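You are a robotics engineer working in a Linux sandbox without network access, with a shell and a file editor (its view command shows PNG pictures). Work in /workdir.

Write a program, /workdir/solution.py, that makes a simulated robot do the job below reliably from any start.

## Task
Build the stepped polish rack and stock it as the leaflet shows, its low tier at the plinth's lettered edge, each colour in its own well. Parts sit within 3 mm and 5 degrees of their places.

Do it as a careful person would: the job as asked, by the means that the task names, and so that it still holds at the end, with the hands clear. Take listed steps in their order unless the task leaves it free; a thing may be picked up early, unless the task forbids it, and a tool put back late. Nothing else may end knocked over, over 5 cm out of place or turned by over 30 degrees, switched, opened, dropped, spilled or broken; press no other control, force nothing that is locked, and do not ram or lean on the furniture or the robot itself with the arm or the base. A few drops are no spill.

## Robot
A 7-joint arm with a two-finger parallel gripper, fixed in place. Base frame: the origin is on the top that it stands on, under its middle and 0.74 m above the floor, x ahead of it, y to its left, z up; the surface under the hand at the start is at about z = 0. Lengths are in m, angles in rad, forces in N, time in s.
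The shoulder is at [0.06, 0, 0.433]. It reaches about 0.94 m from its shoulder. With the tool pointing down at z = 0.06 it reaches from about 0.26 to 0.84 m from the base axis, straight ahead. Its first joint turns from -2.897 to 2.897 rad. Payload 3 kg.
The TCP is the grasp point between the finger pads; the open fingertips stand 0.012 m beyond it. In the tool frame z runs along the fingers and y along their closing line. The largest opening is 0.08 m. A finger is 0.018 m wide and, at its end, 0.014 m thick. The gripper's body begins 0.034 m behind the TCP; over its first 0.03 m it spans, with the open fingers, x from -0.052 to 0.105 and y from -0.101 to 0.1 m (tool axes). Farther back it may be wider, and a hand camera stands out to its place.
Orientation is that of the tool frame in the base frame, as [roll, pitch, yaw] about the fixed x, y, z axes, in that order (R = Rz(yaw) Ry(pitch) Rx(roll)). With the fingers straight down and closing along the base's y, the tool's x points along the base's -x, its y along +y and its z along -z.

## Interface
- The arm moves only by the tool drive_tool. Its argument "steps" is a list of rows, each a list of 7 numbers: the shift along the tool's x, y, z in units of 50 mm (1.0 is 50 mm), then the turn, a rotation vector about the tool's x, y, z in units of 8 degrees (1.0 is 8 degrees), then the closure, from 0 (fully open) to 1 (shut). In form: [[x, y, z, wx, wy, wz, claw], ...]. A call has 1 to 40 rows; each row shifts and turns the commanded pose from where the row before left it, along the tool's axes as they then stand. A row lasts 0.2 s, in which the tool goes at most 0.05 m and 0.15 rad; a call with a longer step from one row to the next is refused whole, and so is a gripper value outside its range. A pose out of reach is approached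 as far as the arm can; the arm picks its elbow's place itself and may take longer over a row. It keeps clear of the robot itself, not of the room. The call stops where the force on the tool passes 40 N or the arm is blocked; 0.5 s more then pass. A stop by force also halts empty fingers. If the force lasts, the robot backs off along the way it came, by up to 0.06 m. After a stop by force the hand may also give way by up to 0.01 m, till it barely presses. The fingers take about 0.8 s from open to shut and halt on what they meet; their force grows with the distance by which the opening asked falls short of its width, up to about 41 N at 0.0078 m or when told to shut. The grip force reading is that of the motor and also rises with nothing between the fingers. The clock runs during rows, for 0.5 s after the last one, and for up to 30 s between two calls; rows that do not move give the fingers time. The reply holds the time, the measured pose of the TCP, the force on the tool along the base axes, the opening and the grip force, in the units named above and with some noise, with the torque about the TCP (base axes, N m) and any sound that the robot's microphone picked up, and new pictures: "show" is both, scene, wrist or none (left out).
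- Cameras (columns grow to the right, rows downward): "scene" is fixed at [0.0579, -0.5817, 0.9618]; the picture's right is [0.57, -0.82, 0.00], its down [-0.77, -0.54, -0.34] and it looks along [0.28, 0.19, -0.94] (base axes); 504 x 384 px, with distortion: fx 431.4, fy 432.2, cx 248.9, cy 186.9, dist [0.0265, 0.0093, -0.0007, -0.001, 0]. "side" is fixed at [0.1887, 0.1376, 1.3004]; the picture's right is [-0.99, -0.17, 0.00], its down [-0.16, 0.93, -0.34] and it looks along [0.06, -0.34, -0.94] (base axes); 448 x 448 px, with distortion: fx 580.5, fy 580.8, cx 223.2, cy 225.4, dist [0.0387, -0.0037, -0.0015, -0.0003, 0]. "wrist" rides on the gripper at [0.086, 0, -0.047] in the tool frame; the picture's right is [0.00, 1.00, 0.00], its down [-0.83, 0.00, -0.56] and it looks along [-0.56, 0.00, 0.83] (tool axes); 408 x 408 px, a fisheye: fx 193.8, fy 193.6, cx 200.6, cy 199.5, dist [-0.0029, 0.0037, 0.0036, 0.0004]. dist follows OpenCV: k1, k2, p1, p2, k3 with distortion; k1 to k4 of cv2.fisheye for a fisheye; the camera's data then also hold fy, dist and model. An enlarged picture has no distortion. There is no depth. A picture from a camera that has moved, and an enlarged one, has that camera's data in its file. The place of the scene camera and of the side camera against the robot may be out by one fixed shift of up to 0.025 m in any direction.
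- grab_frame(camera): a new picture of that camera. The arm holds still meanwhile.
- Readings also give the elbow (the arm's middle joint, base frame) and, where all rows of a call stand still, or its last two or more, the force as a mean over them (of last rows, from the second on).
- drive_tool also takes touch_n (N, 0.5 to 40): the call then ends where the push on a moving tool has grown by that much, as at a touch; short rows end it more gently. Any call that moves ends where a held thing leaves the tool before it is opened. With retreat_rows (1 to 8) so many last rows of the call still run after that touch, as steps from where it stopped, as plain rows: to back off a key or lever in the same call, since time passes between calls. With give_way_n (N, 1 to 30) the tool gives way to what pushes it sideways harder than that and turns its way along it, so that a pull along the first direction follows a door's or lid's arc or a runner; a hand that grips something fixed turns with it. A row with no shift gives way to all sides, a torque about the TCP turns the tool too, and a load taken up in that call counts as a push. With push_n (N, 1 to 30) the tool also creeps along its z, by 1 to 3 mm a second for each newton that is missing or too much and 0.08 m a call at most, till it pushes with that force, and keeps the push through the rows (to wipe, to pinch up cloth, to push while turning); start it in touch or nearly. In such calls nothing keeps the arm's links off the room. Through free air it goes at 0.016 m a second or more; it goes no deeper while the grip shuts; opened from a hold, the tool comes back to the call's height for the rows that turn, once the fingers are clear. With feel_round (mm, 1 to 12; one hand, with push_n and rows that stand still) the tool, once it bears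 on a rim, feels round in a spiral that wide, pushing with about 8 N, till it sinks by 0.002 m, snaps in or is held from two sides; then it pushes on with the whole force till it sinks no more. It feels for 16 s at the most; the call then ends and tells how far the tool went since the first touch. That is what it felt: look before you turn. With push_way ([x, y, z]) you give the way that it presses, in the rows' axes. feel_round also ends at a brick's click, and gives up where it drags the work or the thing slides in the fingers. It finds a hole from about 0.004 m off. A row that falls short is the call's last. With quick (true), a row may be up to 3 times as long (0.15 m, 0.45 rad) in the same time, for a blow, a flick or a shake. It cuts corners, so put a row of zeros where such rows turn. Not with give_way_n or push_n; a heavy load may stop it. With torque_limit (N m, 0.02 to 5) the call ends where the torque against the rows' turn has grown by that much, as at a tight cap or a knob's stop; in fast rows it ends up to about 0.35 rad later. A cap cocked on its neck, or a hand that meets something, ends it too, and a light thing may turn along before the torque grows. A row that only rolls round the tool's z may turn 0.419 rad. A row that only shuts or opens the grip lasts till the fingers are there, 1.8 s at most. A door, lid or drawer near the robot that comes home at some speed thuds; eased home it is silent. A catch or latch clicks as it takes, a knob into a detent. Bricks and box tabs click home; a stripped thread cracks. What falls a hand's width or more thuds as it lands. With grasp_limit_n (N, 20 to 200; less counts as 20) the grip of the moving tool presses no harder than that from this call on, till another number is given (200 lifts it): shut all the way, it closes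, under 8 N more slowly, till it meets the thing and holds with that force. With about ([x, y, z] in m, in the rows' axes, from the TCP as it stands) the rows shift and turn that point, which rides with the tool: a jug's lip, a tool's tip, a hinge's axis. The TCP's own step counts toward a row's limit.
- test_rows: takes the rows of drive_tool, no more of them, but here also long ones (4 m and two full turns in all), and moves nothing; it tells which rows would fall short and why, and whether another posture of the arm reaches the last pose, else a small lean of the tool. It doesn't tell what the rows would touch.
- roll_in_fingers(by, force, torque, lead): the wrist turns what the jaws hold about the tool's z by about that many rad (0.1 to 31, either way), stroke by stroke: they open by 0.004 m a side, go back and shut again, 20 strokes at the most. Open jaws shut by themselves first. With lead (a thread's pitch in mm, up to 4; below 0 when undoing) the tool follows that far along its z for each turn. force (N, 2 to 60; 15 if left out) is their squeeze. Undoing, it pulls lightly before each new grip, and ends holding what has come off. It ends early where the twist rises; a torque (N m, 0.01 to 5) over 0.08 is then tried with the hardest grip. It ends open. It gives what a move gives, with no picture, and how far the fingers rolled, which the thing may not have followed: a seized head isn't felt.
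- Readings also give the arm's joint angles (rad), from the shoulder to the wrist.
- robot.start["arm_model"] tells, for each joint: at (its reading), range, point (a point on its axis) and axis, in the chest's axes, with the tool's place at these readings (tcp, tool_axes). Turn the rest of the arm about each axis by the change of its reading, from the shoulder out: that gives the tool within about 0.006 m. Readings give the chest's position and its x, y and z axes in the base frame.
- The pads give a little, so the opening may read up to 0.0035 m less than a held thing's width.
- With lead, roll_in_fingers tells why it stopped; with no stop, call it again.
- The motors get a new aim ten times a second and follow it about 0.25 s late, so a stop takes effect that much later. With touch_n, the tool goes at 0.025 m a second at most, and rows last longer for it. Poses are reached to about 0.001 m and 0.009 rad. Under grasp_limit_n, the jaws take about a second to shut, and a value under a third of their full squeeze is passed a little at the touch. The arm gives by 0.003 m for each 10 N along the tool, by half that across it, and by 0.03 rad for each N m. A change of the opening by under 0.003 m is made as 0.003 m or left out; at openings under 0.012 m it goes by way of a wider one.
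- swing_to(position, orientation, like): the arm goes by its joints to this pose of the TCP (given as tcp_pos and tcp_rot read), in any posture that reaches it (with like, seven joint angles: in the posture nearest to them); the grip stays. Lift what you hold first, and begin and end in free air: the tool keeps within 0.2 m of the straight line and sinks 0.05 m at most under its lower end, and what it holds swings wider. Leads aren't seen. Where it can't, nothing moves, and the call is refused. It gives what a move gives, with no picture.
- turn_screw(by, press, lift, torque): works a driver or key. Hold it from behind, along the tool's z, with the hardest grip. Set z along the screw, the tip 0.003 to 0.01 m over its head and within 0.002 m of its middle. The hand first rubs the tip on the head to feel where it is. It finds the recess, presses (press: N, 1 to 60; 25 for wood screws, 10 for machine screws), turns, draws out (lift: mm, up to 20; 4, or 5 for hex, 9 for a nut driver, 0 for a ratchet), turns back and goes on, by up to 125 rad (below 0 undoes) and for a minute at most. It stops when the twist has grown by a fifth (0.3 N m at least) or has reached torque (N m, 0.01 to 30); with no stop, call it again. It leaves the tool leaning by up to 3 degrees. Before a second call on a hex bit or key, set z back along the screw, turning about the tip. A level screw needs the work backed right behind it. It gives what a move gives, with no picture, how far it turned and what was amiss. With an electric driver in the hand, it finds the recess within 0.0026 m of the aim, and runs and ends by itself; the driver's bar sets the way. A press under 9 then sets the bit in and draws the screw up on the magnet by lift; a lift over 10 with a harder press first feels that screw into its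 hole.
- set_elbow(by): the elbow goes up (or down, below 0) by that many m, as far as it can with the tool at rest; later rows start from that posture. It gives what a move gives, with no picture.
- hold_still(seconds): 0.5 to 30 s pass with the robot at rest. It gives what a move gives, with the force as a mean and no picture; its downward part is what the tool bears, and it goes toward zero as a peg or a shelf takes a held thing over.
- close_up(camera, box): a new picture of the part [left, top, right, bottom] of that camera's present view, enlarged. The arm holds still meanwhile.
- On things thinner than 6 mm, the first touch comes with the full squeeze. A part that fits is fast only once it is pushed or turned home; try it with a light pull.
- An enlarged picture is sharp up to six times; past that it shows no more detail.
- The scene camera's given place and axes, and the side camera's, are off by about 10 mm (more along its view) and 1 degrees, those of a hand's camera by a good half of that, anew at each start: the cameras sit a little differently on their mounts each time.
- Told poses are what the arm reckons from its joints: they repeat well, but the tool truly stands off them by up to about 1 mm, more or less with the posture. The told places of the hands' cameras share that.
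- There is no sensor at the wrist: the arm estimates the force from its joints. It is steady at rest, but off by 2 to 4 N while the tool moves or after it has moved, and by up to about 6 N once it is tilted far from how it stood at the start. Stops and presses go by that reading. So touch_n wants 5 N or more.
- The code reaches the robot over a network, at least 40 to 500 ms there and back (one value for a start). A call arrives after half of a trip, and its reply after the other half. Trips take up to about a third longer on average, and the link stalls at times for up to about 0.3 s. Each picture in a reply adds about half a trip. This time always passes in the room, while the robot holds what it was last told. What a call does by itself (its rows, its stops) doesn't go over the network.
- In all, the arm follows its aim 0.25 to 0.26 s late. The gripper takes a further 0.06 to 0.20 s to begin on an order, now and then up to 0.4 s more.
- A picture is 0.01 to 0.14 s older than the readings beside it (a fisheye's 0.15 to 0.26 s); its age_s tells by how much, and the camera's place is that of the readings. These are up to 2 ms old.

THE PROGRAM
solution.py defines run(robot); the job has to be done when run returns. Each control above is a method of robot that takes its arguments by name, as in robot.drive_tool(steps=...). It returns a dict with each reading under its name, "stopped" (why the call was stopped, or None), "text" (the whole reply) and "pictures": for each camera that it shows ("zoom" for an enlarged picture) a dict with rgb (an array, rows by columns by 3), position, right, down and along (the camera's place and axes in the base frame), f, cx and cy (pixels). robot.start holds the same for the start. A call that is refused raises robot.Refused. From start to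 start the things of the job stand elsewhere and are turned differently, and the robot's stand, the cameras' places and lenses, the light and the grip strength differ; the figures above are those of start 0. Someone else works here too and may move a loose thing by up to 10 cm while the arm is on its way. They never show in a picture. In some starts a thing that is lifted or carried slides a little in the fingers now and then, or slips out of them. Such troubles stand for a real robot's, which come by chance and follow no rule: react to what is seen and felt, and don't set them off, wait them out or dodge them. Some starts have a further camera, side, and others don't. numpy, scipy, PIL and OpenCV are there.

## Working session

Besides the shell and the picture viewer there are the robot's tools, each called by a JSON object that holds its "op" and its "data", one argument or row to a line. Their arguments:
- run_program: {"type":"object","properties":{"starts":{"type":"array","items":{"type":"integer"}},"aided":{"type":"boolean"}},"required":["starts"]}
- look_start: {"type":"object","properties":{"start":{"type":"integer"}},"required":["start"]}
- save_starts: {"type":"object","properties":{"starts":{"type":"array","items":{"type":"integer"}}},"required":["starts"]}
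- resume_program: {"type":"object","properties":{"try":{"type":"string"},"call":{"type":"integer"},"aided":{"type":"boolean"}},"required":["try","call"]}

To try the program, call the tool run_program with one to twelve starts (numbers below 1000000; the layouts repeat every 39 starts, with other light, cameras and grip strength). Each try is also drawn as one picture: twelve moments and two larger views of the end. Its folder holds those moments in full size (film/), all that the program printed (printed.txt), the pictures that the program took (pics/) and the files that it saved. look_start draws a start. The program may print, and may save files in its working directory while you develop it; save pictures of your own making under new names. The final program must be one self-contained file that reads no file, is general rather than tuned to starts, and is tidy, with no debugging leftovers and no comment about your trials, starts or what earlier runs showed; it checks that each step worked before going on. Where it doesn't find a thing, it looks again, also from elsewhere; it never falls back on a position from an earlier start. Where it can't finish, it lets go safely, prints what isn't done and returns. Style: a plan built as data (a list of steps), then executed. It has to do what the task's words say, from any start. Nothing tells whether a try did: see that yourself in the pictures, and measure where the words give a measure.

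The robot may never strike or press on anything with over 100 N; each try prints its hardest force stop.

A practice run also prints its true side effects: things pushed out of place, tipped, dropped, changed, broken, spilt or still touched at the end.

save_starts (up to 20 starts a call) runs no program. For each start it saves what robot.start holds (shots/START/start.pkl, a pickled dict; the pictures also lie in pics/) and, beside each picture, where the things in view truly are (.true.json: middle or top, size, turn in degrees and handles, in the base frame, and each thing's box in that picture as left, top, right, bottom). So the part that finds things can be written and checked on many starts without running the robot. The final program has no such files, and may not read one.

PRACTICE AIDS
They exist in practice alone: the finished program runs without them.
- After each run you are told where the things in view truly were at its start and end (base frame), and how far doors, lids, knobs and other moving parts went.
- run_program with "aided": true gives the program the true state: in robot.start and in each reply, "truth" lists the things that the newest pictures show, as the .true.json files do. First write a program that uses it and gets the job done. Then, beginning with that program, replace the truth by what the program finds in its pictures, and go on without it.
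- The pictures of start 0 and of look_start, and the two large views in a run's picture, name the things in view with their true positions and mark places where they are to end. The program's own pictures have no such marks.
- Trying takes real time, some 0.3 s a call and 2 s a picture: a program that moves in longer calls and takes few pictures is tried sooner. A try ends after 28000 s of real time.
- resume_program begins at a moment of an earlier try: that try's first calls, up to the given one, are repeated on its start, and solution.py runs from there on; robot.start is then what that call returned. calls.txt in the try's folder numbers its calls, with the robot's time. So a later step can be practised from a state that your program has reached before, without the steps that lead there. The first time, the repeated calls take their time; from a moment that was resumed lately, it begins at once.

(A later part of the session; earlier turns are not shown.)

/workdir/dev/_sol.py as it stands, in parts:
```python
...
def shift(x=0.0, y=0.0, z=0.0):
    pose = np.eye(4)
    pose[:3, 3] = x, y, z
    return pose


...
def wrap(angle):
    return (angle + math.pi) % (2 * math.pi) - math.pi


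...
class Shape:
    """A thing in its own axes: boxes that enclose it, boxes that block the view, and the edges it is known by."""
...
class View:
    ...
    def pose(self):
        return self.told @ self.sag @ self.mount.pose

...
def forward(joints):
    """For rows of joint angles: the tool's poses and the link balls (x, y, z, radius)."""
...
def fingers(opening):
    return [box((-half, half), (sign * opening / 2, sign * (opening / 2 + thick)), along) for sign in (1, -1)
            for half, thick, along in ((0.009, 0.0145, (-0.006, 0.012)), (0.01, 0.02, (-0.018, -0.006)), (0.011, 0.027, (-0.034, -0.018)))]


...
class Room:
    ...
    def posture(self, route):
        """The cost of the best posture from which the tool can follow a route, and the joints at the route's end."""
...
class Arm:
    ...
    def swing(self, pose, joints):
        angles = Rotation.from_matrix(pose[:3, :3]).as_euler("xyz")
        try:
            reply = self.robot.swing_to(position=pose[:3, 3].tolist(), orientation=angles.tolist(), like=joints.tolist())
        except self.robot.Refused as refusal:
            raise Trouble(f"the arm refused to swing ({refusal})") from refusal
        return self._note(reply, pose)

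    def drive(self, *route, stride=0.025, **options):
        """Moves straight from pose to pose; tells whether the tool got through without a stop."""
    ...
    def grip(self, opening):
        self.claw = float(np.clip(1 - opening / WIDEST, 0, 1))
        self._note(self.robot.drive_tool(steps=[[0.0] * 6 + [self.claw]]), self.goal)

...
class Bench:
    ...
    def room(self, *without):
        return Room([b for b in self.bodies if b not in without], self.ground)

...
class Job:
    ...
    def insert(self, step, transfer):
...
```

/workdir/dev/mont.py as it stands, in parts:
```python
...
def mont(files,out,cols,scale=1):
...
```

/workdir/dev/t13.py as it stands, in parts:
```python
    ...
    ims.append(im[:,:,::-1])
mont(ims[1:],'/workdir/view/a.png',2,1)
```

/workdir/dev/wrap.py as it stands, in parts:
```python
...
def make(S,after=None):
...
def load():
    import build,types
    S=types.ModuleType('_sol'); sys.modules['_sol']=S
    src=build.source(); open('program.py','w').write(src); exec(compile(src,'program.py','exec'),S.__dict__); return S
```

```bash
cd /workdir; cat dev/util.py dev/mont.py dev/x0.py; ls runs runs/009_start0; cat runs/009_start0/log.txt; cat runs/009_start0/calls.txt | tail -50
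```

```text
import numpy as np, cv2, json, pickle, glob, os
np.set_printoptions(precision=4,suppress=True,linewidth=200)
def loadpic(path):
    d=json.load(open(path[:-4]+'.json'))
    d={k:(np.array(v,float) if isinstance(v,list) else v) for k,v in d.items()}
    d['rgb']=cv2.imread(path)[:,:,::-1].copy()
    return d
def start(s): return pickle.load(open(f'/workdir/shots/{s}/start.pkl','rb'))
def truth(s):
    T={}
    for f in glob.glob(f'/workdir/shots/{s%39}/pics/*.true.json'):
        for t in json.load(open(f))['things']: T[(t['name'],tuple(t['centre']))]=t
    return [T[k] for k in sorted(T)]
def proj(p,X):
    X=np.atleast_2d(X).astype(float)
    R=np.array([p['right'],p['down'],p['along']]); c=(X-p['position'])@R.T
    fy=p.get('fy',p['f']); m=p.get('model')
    if m=='fisheye':
        r=np.hypot(c[:,0],c[:,1])+1e-12; t=np.arctan2(r,c[:,2]); k=p['dist']
        td=t*(1+k[0]*t**2+k[1]*t**4+k[2]*t**6+k[3]*t**8); x,y=c[:,0]/r*td,c[:,1]/r*td
    else:
        x,y=c[:,0]/c[:,2],c[:,1]/c[:,2]
        if m=='radial':
            k=p['dist']; r2=x*x+y*y; g=1+k[0]*r2+k[1]*r2**2+k[4]*r2**3
            x,y=x*g+2*k[2]*x*y+k[3]*(r2+2*x*x),y*g+k[2]*(r2+2*y*y)+2*k[3]*x*y
    return np.c_[p['f']*x+p['cx'],fy*y+p['cy']]
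def ray(p,uv):
    uv=np.atleast_2d(uv).astype(float)
    fy=p.get('fy',p['f']); m=p.get('model')
    x=(uv[:,0]-p['cx'])/p['f']; y=(uv[:,1]-p['cy'])/fy
    if m=='fisheye':
        td=np.hypot(x,y)+1e-12; t=td.copy(); k=p['dist']
        for _ in range(8): t=td/(1+k[0]*t**2+k[1]*t**4+k[2]*t**6+k[3]*t**8)
        c=np.c_[x/td*np.sin(t),y/td*np.sin(t),np.cos(t)]
    else:
        if m=='radial':
            q=cv2.undistortPoints(np.c_[x,y][:,None],np.eye(3),np.array(p['dist']))[:,0]; x,y=q[:,0],q[:,1]
        c=np.c_[x,y,np.ones_like(x)]; c/=np.linalg.norm(c,axis=1)[:,None]
    return c@np.array([p['right'],p['down'],p['along']])
def onz(p,uv,z):
    d=ray(p,uv); return p['position']+d*((z-p['position'][2])/d[:,2])[:,None]
def ortho(p,x0,x1,y0,y1,z,res):
    xs=np.arange(x1,x0,-res); ys=np.arange(y1,y0,-res)
    X,Y=np.meshgrid(xs,ys,indexing='ij')
    uv=proj(p,np.c_[X.ravel(),Y.ravel(),np.full(X.size,z)]).astype(np.float32)
    return cv2.remap(p['rgb'],uv[:,0].reshape(X.shape),uv[:,1].reshape(X.shape),cv2.INTER_CUBIC)
def grid(im,x0,x1,y0,y1,res,step):
    im=im.copy()
    for x in np.arange(np.ceil(x0/step)*step,x1,step):
        r=int(round((x1-x)/res)); cv2.line(im,(0,r),(im.shape[1],r),(255,255,0),1); cv2.putText(im,f'{x:.2f}',(0,r-2),0,0.4,(255,0,255))
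    for y in np.arange(np.ceil(y0/step)*step,y1,step):
        c=int(round((y1-y)/res)); cv2.line(im,(c,0),(c,im.shape[0]),(255,255,0),1); cv2.putText(im,f'{y:.2f}',(c+2,10),0,0.4,(255,0,255))
    return im
def save(path,rgb): cv2.imwrite(path,rgb[:,:,::-1])
import sys,cv2,numpy as np
def mont(files,out,cols,scale=1):
    ims=[cv2.imread(f) if isinstance(f,str) else f for f in files]
    h=max(i.shape[0] for i in ims); w=max(i.shape[1] for i in ims)
    rows=(len(ims)+cols-1)//cols
    M=np.zeros((rows*h,cols*w,3),np.uint8)
    for k,i in enumerate(ims):
        M[k//cols*h:k//cols*h+i.shape[0],k%cols*w:k%cols*w+i.shape[1]]=i
    if scale!=1: M=cv2.resize(M,None,fx=scale,fy=scale,interpolation=cv2.INTER_CUBIC if scale>1 else cv2.INTER_AREA)
    cv2.imwrite(out,M)
if __name__=='__main__':
    mont(sys.argv[4:],sys.argv[1],int(sys.argv[2]),float(sys.argv[3]))
import numpy as np, math
from scipy.spatial.transform import Rotation as Rot
np.set_printoptions(precision=4,suppress=True,linewidth=200)
def pose(r):
    T=np.eye(4); T[:3,:3]=Rot.from_euler('xyz',r['tcp_rot']).as_matrix(); T[:3,3]=r['tcp_pos']; return T
def down(p,cam_az,pitch=0,roll=0):
    # tool x (camera side) points along azimuth cam_az (deg)
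    T=np.eye(4); T[:3,:3]=(Rot.from_euler('z',cam_az,degrees=True)*Rot.from_euler('x',180,degrees=True)*Rot.from_euler('y',pitch,degrees=True)*Rot.from_euler('x',roll,degrees=True)).as_matrix(); T[:3,3]=p; return T
def rows(A,B,claw,step=0.045,turn=0.14):
    d=B[:3,3]-A[:3,3]; w=Rot.from_matrix(A[:3,:3].T@B[:3,:3]).as_rotvec()
    n=max(1,math.ceil(np.linalg.norm(d)/step),math.ceil(np.linalg.norm(w)/turn))
    out=[]
    for k in range(n):
        R=A[:3,:3]@Rot.from_rotvec(w*k/n).as_matrix()
        out.append([*(R.T@d/n/0.05),*(np.degrees(w/n)/8),claw])
    return [[float(v) for v in r] for r in out]
class X:
    def __init__(s,robot): s.r=robot; s.last=robot.start; s.claw=0
    def go(s,B,show='none',**kw):
        r=s.r.drive_tool(steps=rows(pose(s.last),B,s.claw),show=show,**kw); s.last=r
        E=np.linalg.inv(B)@pose(r)
        print('go',r['clock'],'err',(pose(r)[:3,3]-B[:3,3])*1000,Rot.from_matrix(E[:3,:3]).as_rotvec()*1000,r['stopped'],r['joint angles'],r['force']); return r
    def swing(s,B,like=None):
        kw={} if like is None else {'like':[float(v) for v in like]}
        r=s.r.swing_to(position=[float(v) for v in B[:3,3]],orientation=[float(v) for v in Rot.from_matrix(B[:3,:3]).as_euler('xyz')],**kw); s.last=r
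        E=np.linalg.inv(B)@pose(r)
        print('swing',r['clock'],'err',(pose(r)[:3,3]-B[:3,3])*1000,Rot.from_matrix(E[:3,:3]).as_rotvec()*1000,r['stopped'],r['joint angles'],r['force']); return r
runs:
003_start0
004_start0
005_start0
006_start0
007_start39
008_start10
008_start12
008_start16
008_start2
008_start30
008_start9
009_start0

runs/009_start0:
calls.txt
film
film.png
fits.pkl
log.txt
pics
printed.txt
program.py
solution.py
state_0017.pkl
state_0054.pkl
state_0090.pkl
   fit calibrate #3: plinth [-3.4 -8.3 -0.  -0.  -0.1 22. ] 0.99 mount [ 0.72  1.32 -3.35 11.91 -3.79 -2.18]
   fit calibrate #6: plinth [ 2.1 -1.3 -0.   0.3 -0.1  4.6] 0.99 mount [-1.7   3.75 -3.32 14.39 -1.11 -4.37]
   fit calibrate #9: plinth [ 0.3  0.3 -0.1  0.2 -0.   0.2] 1.00 mount [-1.45  4.66 -3.31 16.41 -0.65 -4.54]
   fit calibrate #13: plinth [-1.1 -1.3  0.  -0.2 -0.4 -3.1] 0.99 mount [-2.81  4.27 -3.35 14.84 -2.11 -1.67]
   fit calibrate #17: plinth [ 0.1 -0.   0.  -0.3 -0.3 -0.3] 0.99 mount [-2.72  4.18 -3.39 14.79 -2.38 -1.3 ]
lettering {-1: 12.747691225935654, 1: 1.0209941088649406}
left side
  take #17 t=64 side [442.44 -47.3   66.1 ] tool z [-0. -0. -1.] at [ 0. 34. 91.] cost 1.5 0.5 [-0.65  0.18  0.38  2.74 -0.28  0.24  1.61]
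   fit take #24: side [ 1.   0.3  0.2  0.1 -0.1 -0.1] 0.89 
   fit take #29: side [-0.1 -0.   0.7 -0.1 -0.1 -0. ] 0.90 
   fit measure_grip #39: side [-0.7  0.7  1.2  3.5 14.8 -0.7] 0.86 
   fit measure_rack #39: plinth [-0.4 -0.3 -0.1 -0.  -1.3 -0.1] 1.00 
   fit measure_rack #39: plinth [ 0.  -0.  -0.   1.1  0.2 -0. ] 0.99 
   #46 drive_tool t=114 F=[0.1, 0.2, 1.1] w=0.0097 stopped in row 7: the force on the tool changed by as much as was asked; the commanded pose now lies on the row's line, as far along as the tool got []
  seated at [-0.7 -0.5 -1.8 -7.6  3.6  1.7] stopped in row 7: the force on the tool changed by as much as was asked; the commanded pose now lies on the row's line, as far along as the tool got
   fit measure_rack #54: plinth [-0.   0.1 -0.5  0.9 -5.4  2.5] 0.76 0.96 
   fit measure_rack #54: plinth [ 0.   0.4  0.1 -6.7  1.4 -0.9] 0.81 
   fit insert #54: side [ 0.1  0.  -0.5  4.2  1.3 -2.8] 0.95 
  stands at [-0.3 -0.   0.1 -0.6 -1.6 -3.5] 0.95
right side
  take #54 t=119 side [392.54 -45.25  66.18] tool z [-0. -0. -1.] at [ 0. 34. 91.] cost 0.0 0.5 [-0.23  0.08 -0.    2.9   0.    0.17  1.38]
   fit take #60: side [ 0.8  0.4  0.2  0.   0.1 -0.8] 0.89 
   fit take #65: side [ 0.  -0.   0.5 -0.1  0.1  0.1] 0.92 
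   fit measure_grip #75: side [  2.4   0.7   1.3  -2.5 -15.8   1.2] 0.47 
   fit measure_rack #75: plinth [-0.2 -0.3  0.6  0.7  1.  -1.2] 0.98 0.68 
   fit measure_rack #75: plinth [-0.1  0.   0.1 -2.2 -2.  -0.8] 0.98 
   #82 drive_tool t=153 F=[0.2, 1.5, 3.5] w=0.0093 stopped in row 3: the force on the tool changed by as much as was asked; the commanded pose now lies on the row's line, as far along as the tool got []
  seated at [  5.6   0.9 -23.2  -3.8  13.6   2.6] stopped in row 3: the force on the tool changed by as much as was asked; the commanded pose now lies on the row's line, as far along as the tool got
   fit measure_rack #90: plinth [ 0.2  0.1 -0.1 -0.5  3.2  4.2] 0.69 0.84 0.43 
   fit measure_rack #90: plinth [-0.1 -0.  -0.   0.3 -1.5 -0.2] 0.69 
   fit insert #90: side [-0.7  0.4 -0.  10.2 -3.7 -7. ] 0.44 
  stands at [ -0.5  -6.4  23.2 -16.   -3.4  -9.7] 0.44
low tier
  take #90 t=158 tier [338.52 -43.26  15.66] tool z [ 0.   -0.14 -0.99] at [-0.    5.67 20.55] cost 0.2 2.1 [-0.09  0.33 -0.04  2.9   0.04  0.05 -3.27]
   fit take #97: tier [ 0.8  0.1  0.2  0.4  0.1 -0.8] 1.00 
   fit take #102: tier [-0.1  0.  -0.2  0.5  0.7 -0.4] 1.00 
   #107 swing_to t=185 F=[1.4, 0.4, -0.2] w=0.0066 the held thing left the tool; the commanded pose is now the measured one ['heard: thud']
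Traceback (most recent call last):
  File "/workdir/dev/wrap.py", line 46, in run
    try: (after or S.run)(r)
         ~~~~~~~~~~~~~~~~^^^
  File "program.py", line 1441, in run
    job.perform(step)
    ~~~~~~~~~~~^^^^^^
  File "program.py", line 1425, in perform
    self.insert(step, transfer)
    ~~~~~~~~~~~^^^^^^^^^^^^^^^^
  File "program.py", line 1368, in insert
    self.travel(along(transfer.put.way, transfer.put.pose @ transfer.grasp.pose)[-1], transfer.put.joints)
    ~~~~~~~~~~~^^^^^^^^^^^^^^^^^^^^^^^^^^^^^^^^^^^^^^^^^^^^^^^^^^^^^^^^^^^^^^^^^^^^^^^^^^^^^^^^^^^^^^^^^^^
  File "program.py", line 1252, in travel
    raise Trouble(f"stopped on the way: {self.arm.stopped}")
_sol.Trouble: stopped on the way: the held thing left the tool; the commanded pose is now the measured one

real 351 s
58 125.2 s grab_frame
59 125.5 s close_up
60 125.8 s close_up
61 127.3 s drive_tool
62 128.5 s hold_still
63 128.7 s grab_frame
64 129.1 s close_up
65 129.4 s close_up
66 131.1 s drive_tool
67 132.4 s drive_tool
68 133.9 s drive_tool
69 135.1 s drive_tool
70 142.7 s swing_to
71 144.0 s drive_tool
72 145.3 s hold_still
73 145.5 s grab_frame
74 145.9 s close_up
75 146.3 s close_up
76 148.4 s drive_tool
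77 148.6 s close_up
78 149.8 s drive_tool
79 150.1 s close_up
80 151.3 s drive_tool
81 151.5 s close_up
82 152.8 s drive_tool
83 153.1 s close_up
84 154.4 s drive_tool
85 155.9 s drive_tool
86 157.1 s drive_tool
87 158.3 s hold_still
88 158.6 s grab_frame
89 158.9 s close_up
90 159.2 s close_up
91 161.1 s drive_tool
92 163.8 s drive_tool
93 168.7 s swing_to
94 169.9 s hold_still
95 170.2 s grab_frame
96 170.5 s close_up
97 170.9 s close_up
98 172.4 s drive_tool
99 173.6 s hold_still
100 173.8 s grab_frame
101 174.2 s close_up
102 174.5 s close_up
103 176.4 s drive_tool
104 178.5 s drive_tool
105 180.1 s drive_tool
106 181.3 s drive_tool
107 184.9 s swing_to
```

View /workdir/start0/pics/000_scene.png

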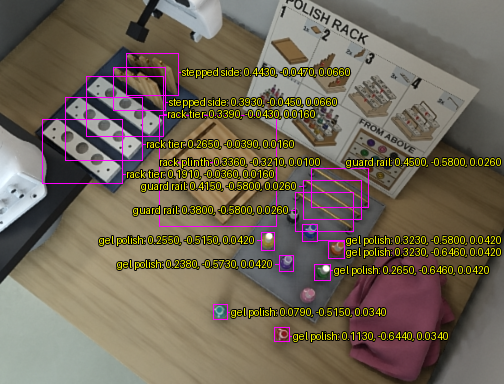

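View /workdir/start0/pics/000_side.png

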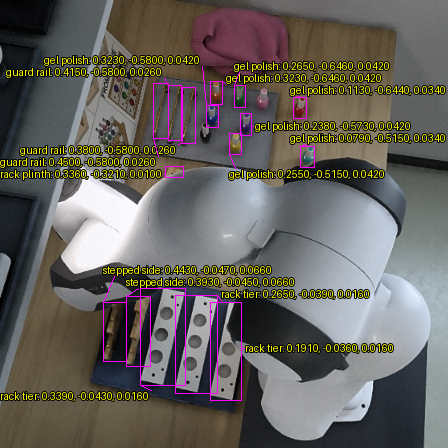

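```bash
cd /workdir; rm -f view/a.png; cat > dev/t14.py <<'E'
from util import *
from mont import mont
ims=[]
for s in range(39):
    im=cv2.imread(f'/workdir/shots/{s}/pics/000_scene.png')
    im=cv2.resize(im,None,fx=.5,fy=.5,interpolation=cv2.INTER_AREA); cv2.putText(im,str(s),(2,16),0,.6,(0,255,255),2); ims.append(im)
mont(ims,'/workdir/view/a.png',7)
E
cd dev; python3 t14.py; ls ../shots/0/pics; ls ../shots | wc -l
```

```text
000_scene.json
000_scene.png
000_scene.true.json
000_side.json
000_side.png
000_side.true.json
000_wrist.json
000_wrist.png
000_wrist.true.json
40
```

View /workdir/view/a.png

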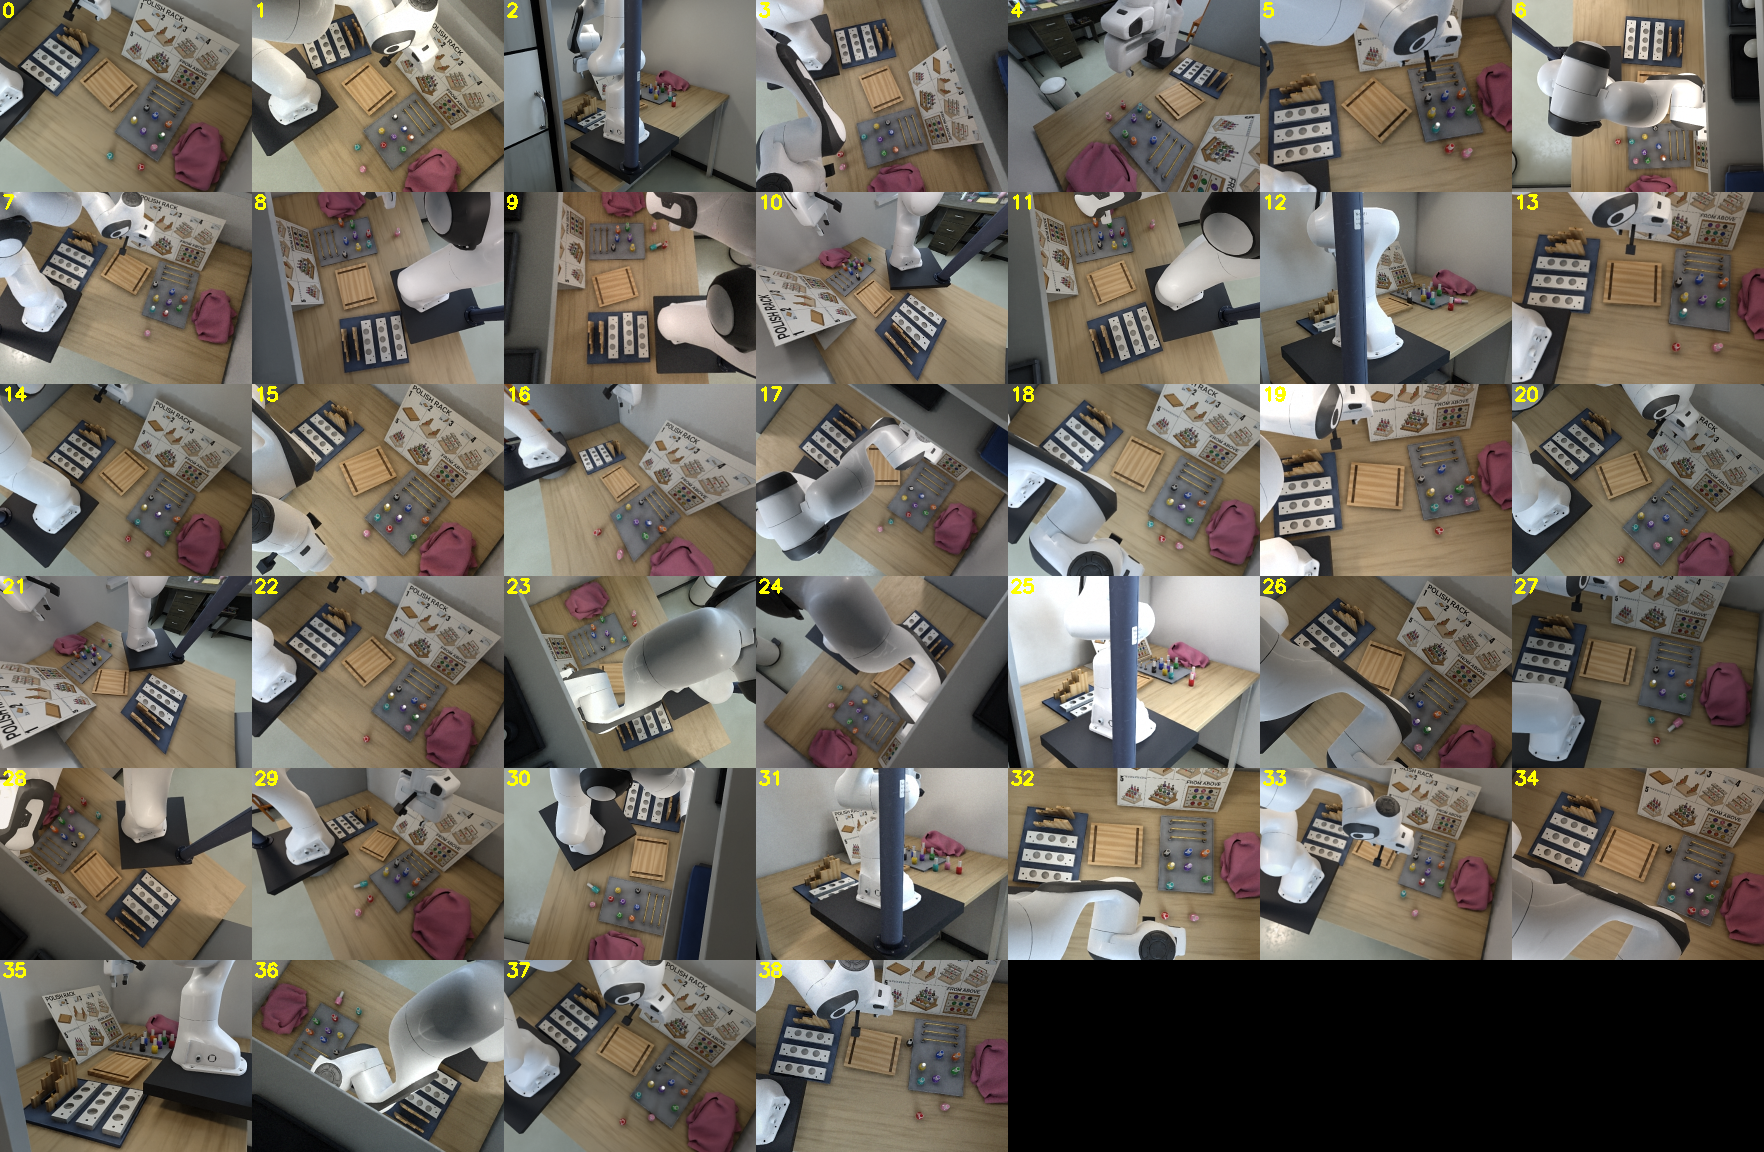

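```bash
cd /workdir; rm -f view/a.png; cat > dev/t14.py <<'E'
from util import *
from mont import mont
P={0:(193,86),1:(458,104),5:(1404,54),7:(188,252),13:(1718,232),14:(195,478),15:(450,476),16:(688,495),18:(1198,462),19:(1442,408),20:(1704,480),22:(450,664),26:(1457,668),27:(1690,594),32:(1201,786),33:(1442,818),34:(1710,792),37:(460,1058),38:(680,1008),3:(930,120),4:(1196,180)}
ims=[]
for s,(x,y) in P.items():
    im=cv2.imread(f'/workdir/shots/{s}/pics/000_scene.png'); x=(x%252)*2; y=(y%192)*2
    im=cv2.getRectSubPix(im,(80,80),(x,y)); im=cv2.resize(im,None,fx=3,fy=3,interpolation=cv2.INTER_CUBIC); im=cv2.convertScaleAbs(im,alpha=1.3); cv2.putText(im,str(s),(2,16),0,.6,(0,255,255),2); ims.append(im)
mont(ims,'/workdir/view/a.png',7)
E
cd dev; python3 t14.py
```

```text
(no output)
```

View /workdir/view/a.png

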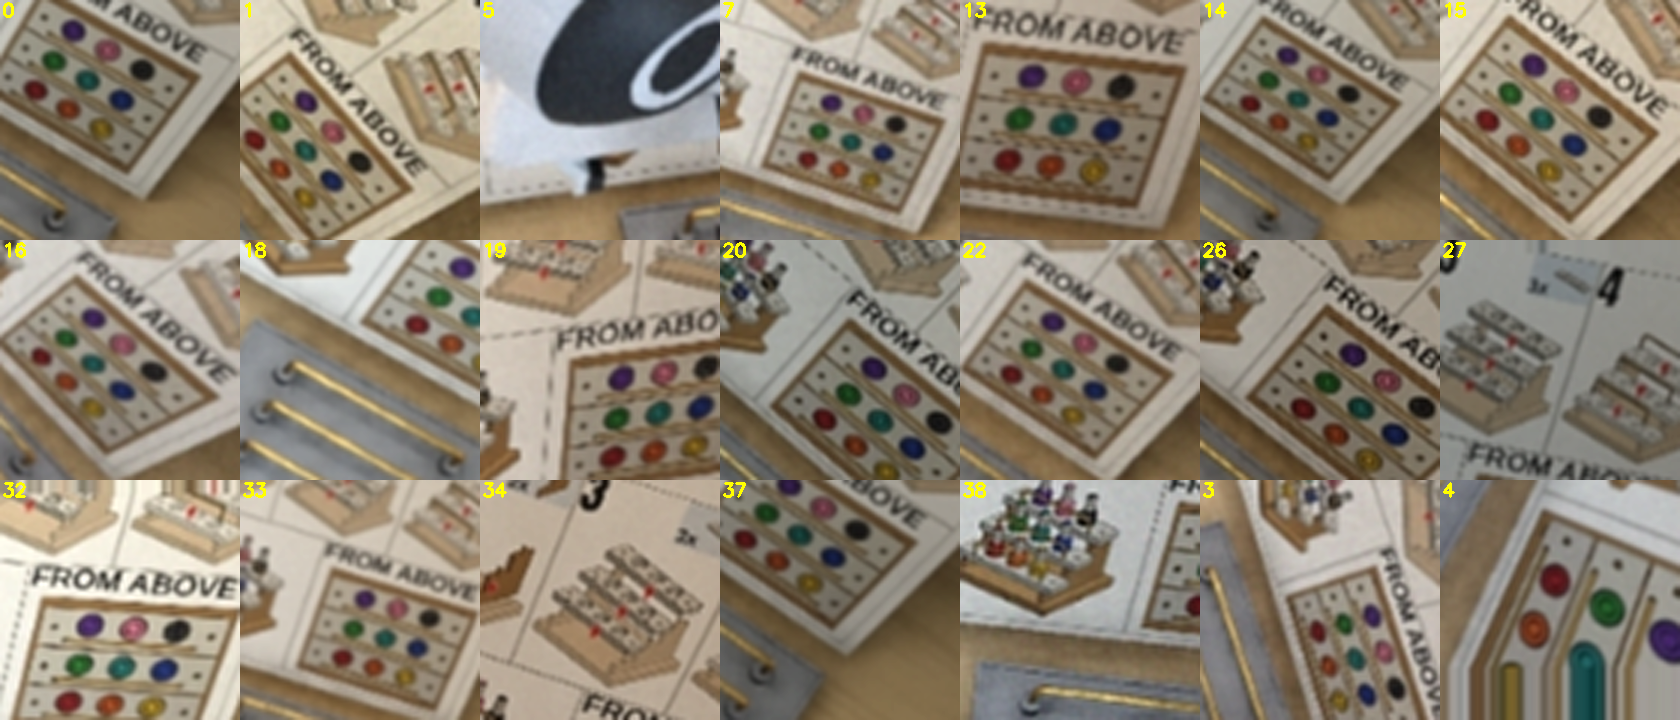

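```bash
cd /workdir; cat > solution.py <<'E'
import sys; sys.path.insert(0,'/workdir/dev')
import wrap, numpy as np
def run(robot):
    S=wrap.load()
    def exp(r):
        job=S.Job(r); arm=job.arm; job.bench.ground+=[np.array(p) for p in ((-.2,-.5,0),(.4,-.6,0))]
        arm.grip(0.01)
        for az,pitch,roll in [(0,0,0),(0,45,0),(0,55,0),(0,65,0),(0,72,0),(0,80,0),(180,-20,0),(180,-35,0),(180,-50,0),(90,0,-22),(90,0,-30),(90,0,-45),(90,0,-60),(0,45,20),(0,45,-20)]:
            place=np.array([.1,-.36,0])
            top=S.aim(place+(0,0,.2),az*S.DEG,pitch*S.DEG,roll*S.DEG)
            low=S.Shape('h',S.PALM+S.fingers(.01)).corners@top[2,:3]
            model=-low.min()
            c,j=job.bench.room().posture([top,S.shift(z=-.1)@top])
            c,j=job.bench.room().posture([top])
            if j is None: print(az,pitch,roll,'no posture'); continue
            arm.swing(top,j)
            arm.drive(S.shift(z=-.2+model+.045)@top)
            arm.drive(S.shift(z=-.2+model-.03)@top,stride=.004,touch_n=8)
            q=S.forward(arm.joints)[1][0]
            print(az,pitch,roll,'model %.1f touch %.1f'%(model*1e3,arm.pose[2,3]*1e3),'balls %.1f'%((q[:,2]-q[:,3]).min()*1e3),(arm.stopped or '')[:40])
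            arm.drive(top)
    wrap.make(S,after=exp)[0](robot)
E
```

```text
(no output)
```

{"op": "run_program", "data": {
  "starts": [0]
}}

```text
start 0: the program ran to its end; ended at 148 s after 61 calls; force stops 0; side effects: none; picture: runs/010_start0/film.png
truly, at the start (base frame, m): rack plinth middle [0.336, -0.321, 0.01], turned 80.0 degrees; stepped side middle [0.393, -0.045, 0.066], turned 178.0 degrees; stepped side middle [0.443, -0.047, 0.066], turned 178.0 degrees; rack tier middle [0.191, -0.036, 0.016], turned -92.0 degrees; guard rail middle [0.38, -0.58, 0.026], turned -90.0 degrees; gel polish middle [0.113, -0.644, 0.034], turned -50.0 degrees; gel polish middle [0.323, -0.646, 0.042], turned -90.0 degrees; gel polish middle [0.255, -0.515, 0.042], turned 93.0 degrees; rack tier middle [0.265, -0.039, 0.016], turned -92.0 degrees; guard rail middle [0.415, -0.58, 0.026], turned -90.0 degrees; gel polish middle [0.265, -0.646, 0.042], turned -90.0 degrees; gel polish middle [0.079, -0.515, 0.034], turned -29.0 degrees; gel polish middle [0.323, -0.58, 0.042], turned -90.0 degrees; rack tier middle [0.339, -0.043, 0.016], turned -92.0 degrees; guard rail middle [0.45, -0.58, 0.026], turned -90.0 degrees; gel polish middle [0.238, -0.573, 0.042], turned 47.0 degrees
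truly, at the end (base frame, m): rack plinth middle [0.336, -0.321, 0.01], turned 80.0 degrees; stepped side middle [0.393, -0.045, 0.066], turned 178.0 degrees; stepped side middle [0.443, -0.047, 0.066], turned 178.0 degrees; rack tier middle [0.191, -0.036, 0.016], turned -92.0 degrees; guard rail middle [0.38, -0.58, 0.026], turned -90.0 degrees; gel polish middle [0.113, -0.644, 0.034], turned -50.0 degrees; gel polish middle [0.323, -0.646, 0.042], turned -90.0 degrees; gel polish middle [0.255, -0.515, 0.042], turned 93.0 degrees; rack tier middle [0.265, -0.039, 0.016], turned -92.0 degrees; guard rail middle [0.415, -0.58, 0.026], turned -90.0 degrees; gel polish middle [0.265, -0.646, 0.042], turned -90.0 degrees; gel polish middle [0.079, -0.515, 0.034], turned -29.0 degrees; gel polish middle [0.323, -0.58, 0.042], turned -90.0 degrees; rack tier middle [0.339, -0.043, 0.016], turned -92.0 degrees; guard rail middle [0.45, -0.58, 0.026], turned -90.0 degrees; gel polish middle [0.238, -0.573, 0.042], turned 47.0 degrees
0 0 0 model 12.0 touch 12.5 balls 97.3 stopped in row 13: the force on the tool
0 45 0 model 14.8 touch 15.5 balls 38.2 stopped in row 14: the force on the tool
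0 55 0 model 14.3 touch 16.6 balls 18.7 stopped in row 13: the force on the tool
0 65 0 model 13.2 touch 28.3 balls 6.7 stopped in row 9: the force on the tool 
0 72 0 model 14.4 touch 35.9 balls -2.1 stopped in row 8: the force on the tool 
0 80 0 model 23.4 touch 43.4 balls -13.3 stopped in row 8: the force on the tool 
180 -20 0 model 14.4 touch 14.8 balls 92.4 stopped in row 13: the force on the tool
180 -35 0 model 32.9 touch 15.6 balls 76.4 stopped in row 18: the force on the tool
180 -50 0 model 59.3 touch 41.8 balls 80.0 stopped in row 18: the force on the tool
90 0 -22 model 18.4 touch 18.9 balls 84.0 stopped in row 13: the force on the tool
90 0 -30 model 21.6 touch 20.2 balls 72.5 stopped in row 14: the force on the tool
90 0 -45 model 48.1 touch 41.6 balls 65.7 stopped in row 15: the force on the tool
90 0 -60 model 71.3 touch 65.9 balls 55.6 stopped in row 15: the force on the tool
0 45 20 model 19.1 touch 19.1 balls 47.2 stopped in row 13: the force on the tool
0 45 -20 model 19.1 touch 19.1 balls 25.2 stopped in row 13: the force on the tool
```

```bash
cd /workdir; rm -f view/a.png; ls runs/010_start0/film; python3 - <<'E'
import cv2,glob,sys
sys.path.insert(0,'dev'); from mont import mont
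fs=sorted(glob.glob('runs/010_start0/film/*.png')); print(cv2.imread(fs[0]).shape)
ims=[]
for s,(x,y) in {4:(1128,44),29:(430,802),19:(1340,410),7:(130,225),13:(1640,215),38:(610,990),37:(380,1000),1:(400,40),5:(1420,50),33:(1380,835),16:(630,395),32:(1140,940)}.items():
    im=cv2.imread(f'/workdir/shots/{s}/pics/000_scene.png'); x=(x%252)*2; y=(y%192)*2
    im=cv2.getRectSubPix(im,(200,180),(x,y)); ims.append(cv2.resize(im,None,fx=2,fy=2,interpolation=cv2.INTER_CUBIC))
mont(ims,'view/a.png',4)
E
```

```text
00_0s.png
01_11s.png
02_24s.png
03_41s.png
04_54s.png
05_66s.png
06_78s.png
07_91s.png
08_102s.png
09_124s.png
10_140s.png
11_148s.png
(400, 640, 3)
```

View /workdir/view/a.png

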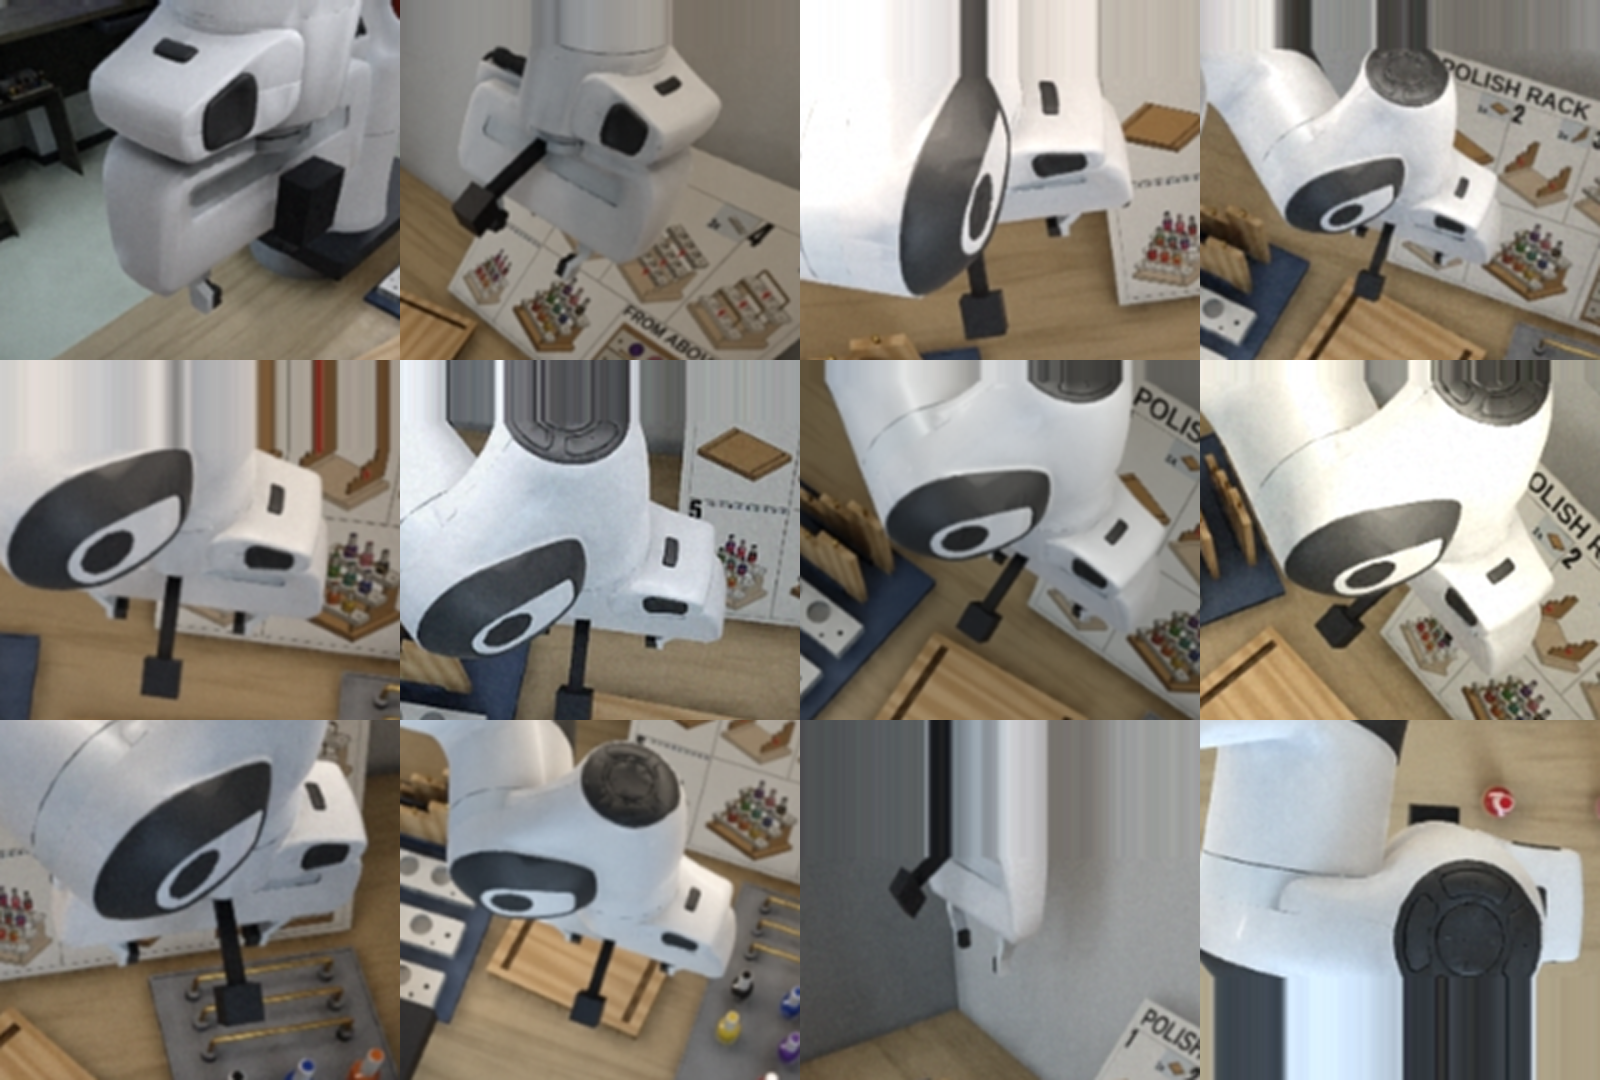

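```bash
cd /workdir; rm -f view/a.png; python3 dev/mont.py view/a.png 3 0.9 runs/010_start0/film/0[1-9]*.png; cat runs/010_start0/calls.txt | head -30
```

```text
1 1.7 s drive_tool
2 5.4 s swing_to
3 7.3 s drive_tool
4 10.7 s drive_tool
5 13.0 s drive_tool
6 15.6 s swing_to
7 17.7 s drive_tool
8 21.1 s drive_tool
9 23.5 s drive_tool
10 24.7 s swing_to
11 26.6 s drive_tool
12 30.0 s drive_tool
13 32.3 s drive_tool
14 33.5 s swing_to
15 35.4 s drive_tool
16 38.0 s drive_tool
17 40.1 s drive_tool
18 41.2 s swing_to
19 43.2 s drive_tool
20 45.5 s drive_tool
21 47.6 s drive_tool
22 50.1 s swing_to
23 52.0 s drive_tool
24 54.4 s drive_tool
25 56.5 s drive_tool
26 60.6 s swing_to
27 62.6 s drive_tool
28 65.9 s drive_tool
29 68.3 s drive_tool
30 69.6 s swing_to
```

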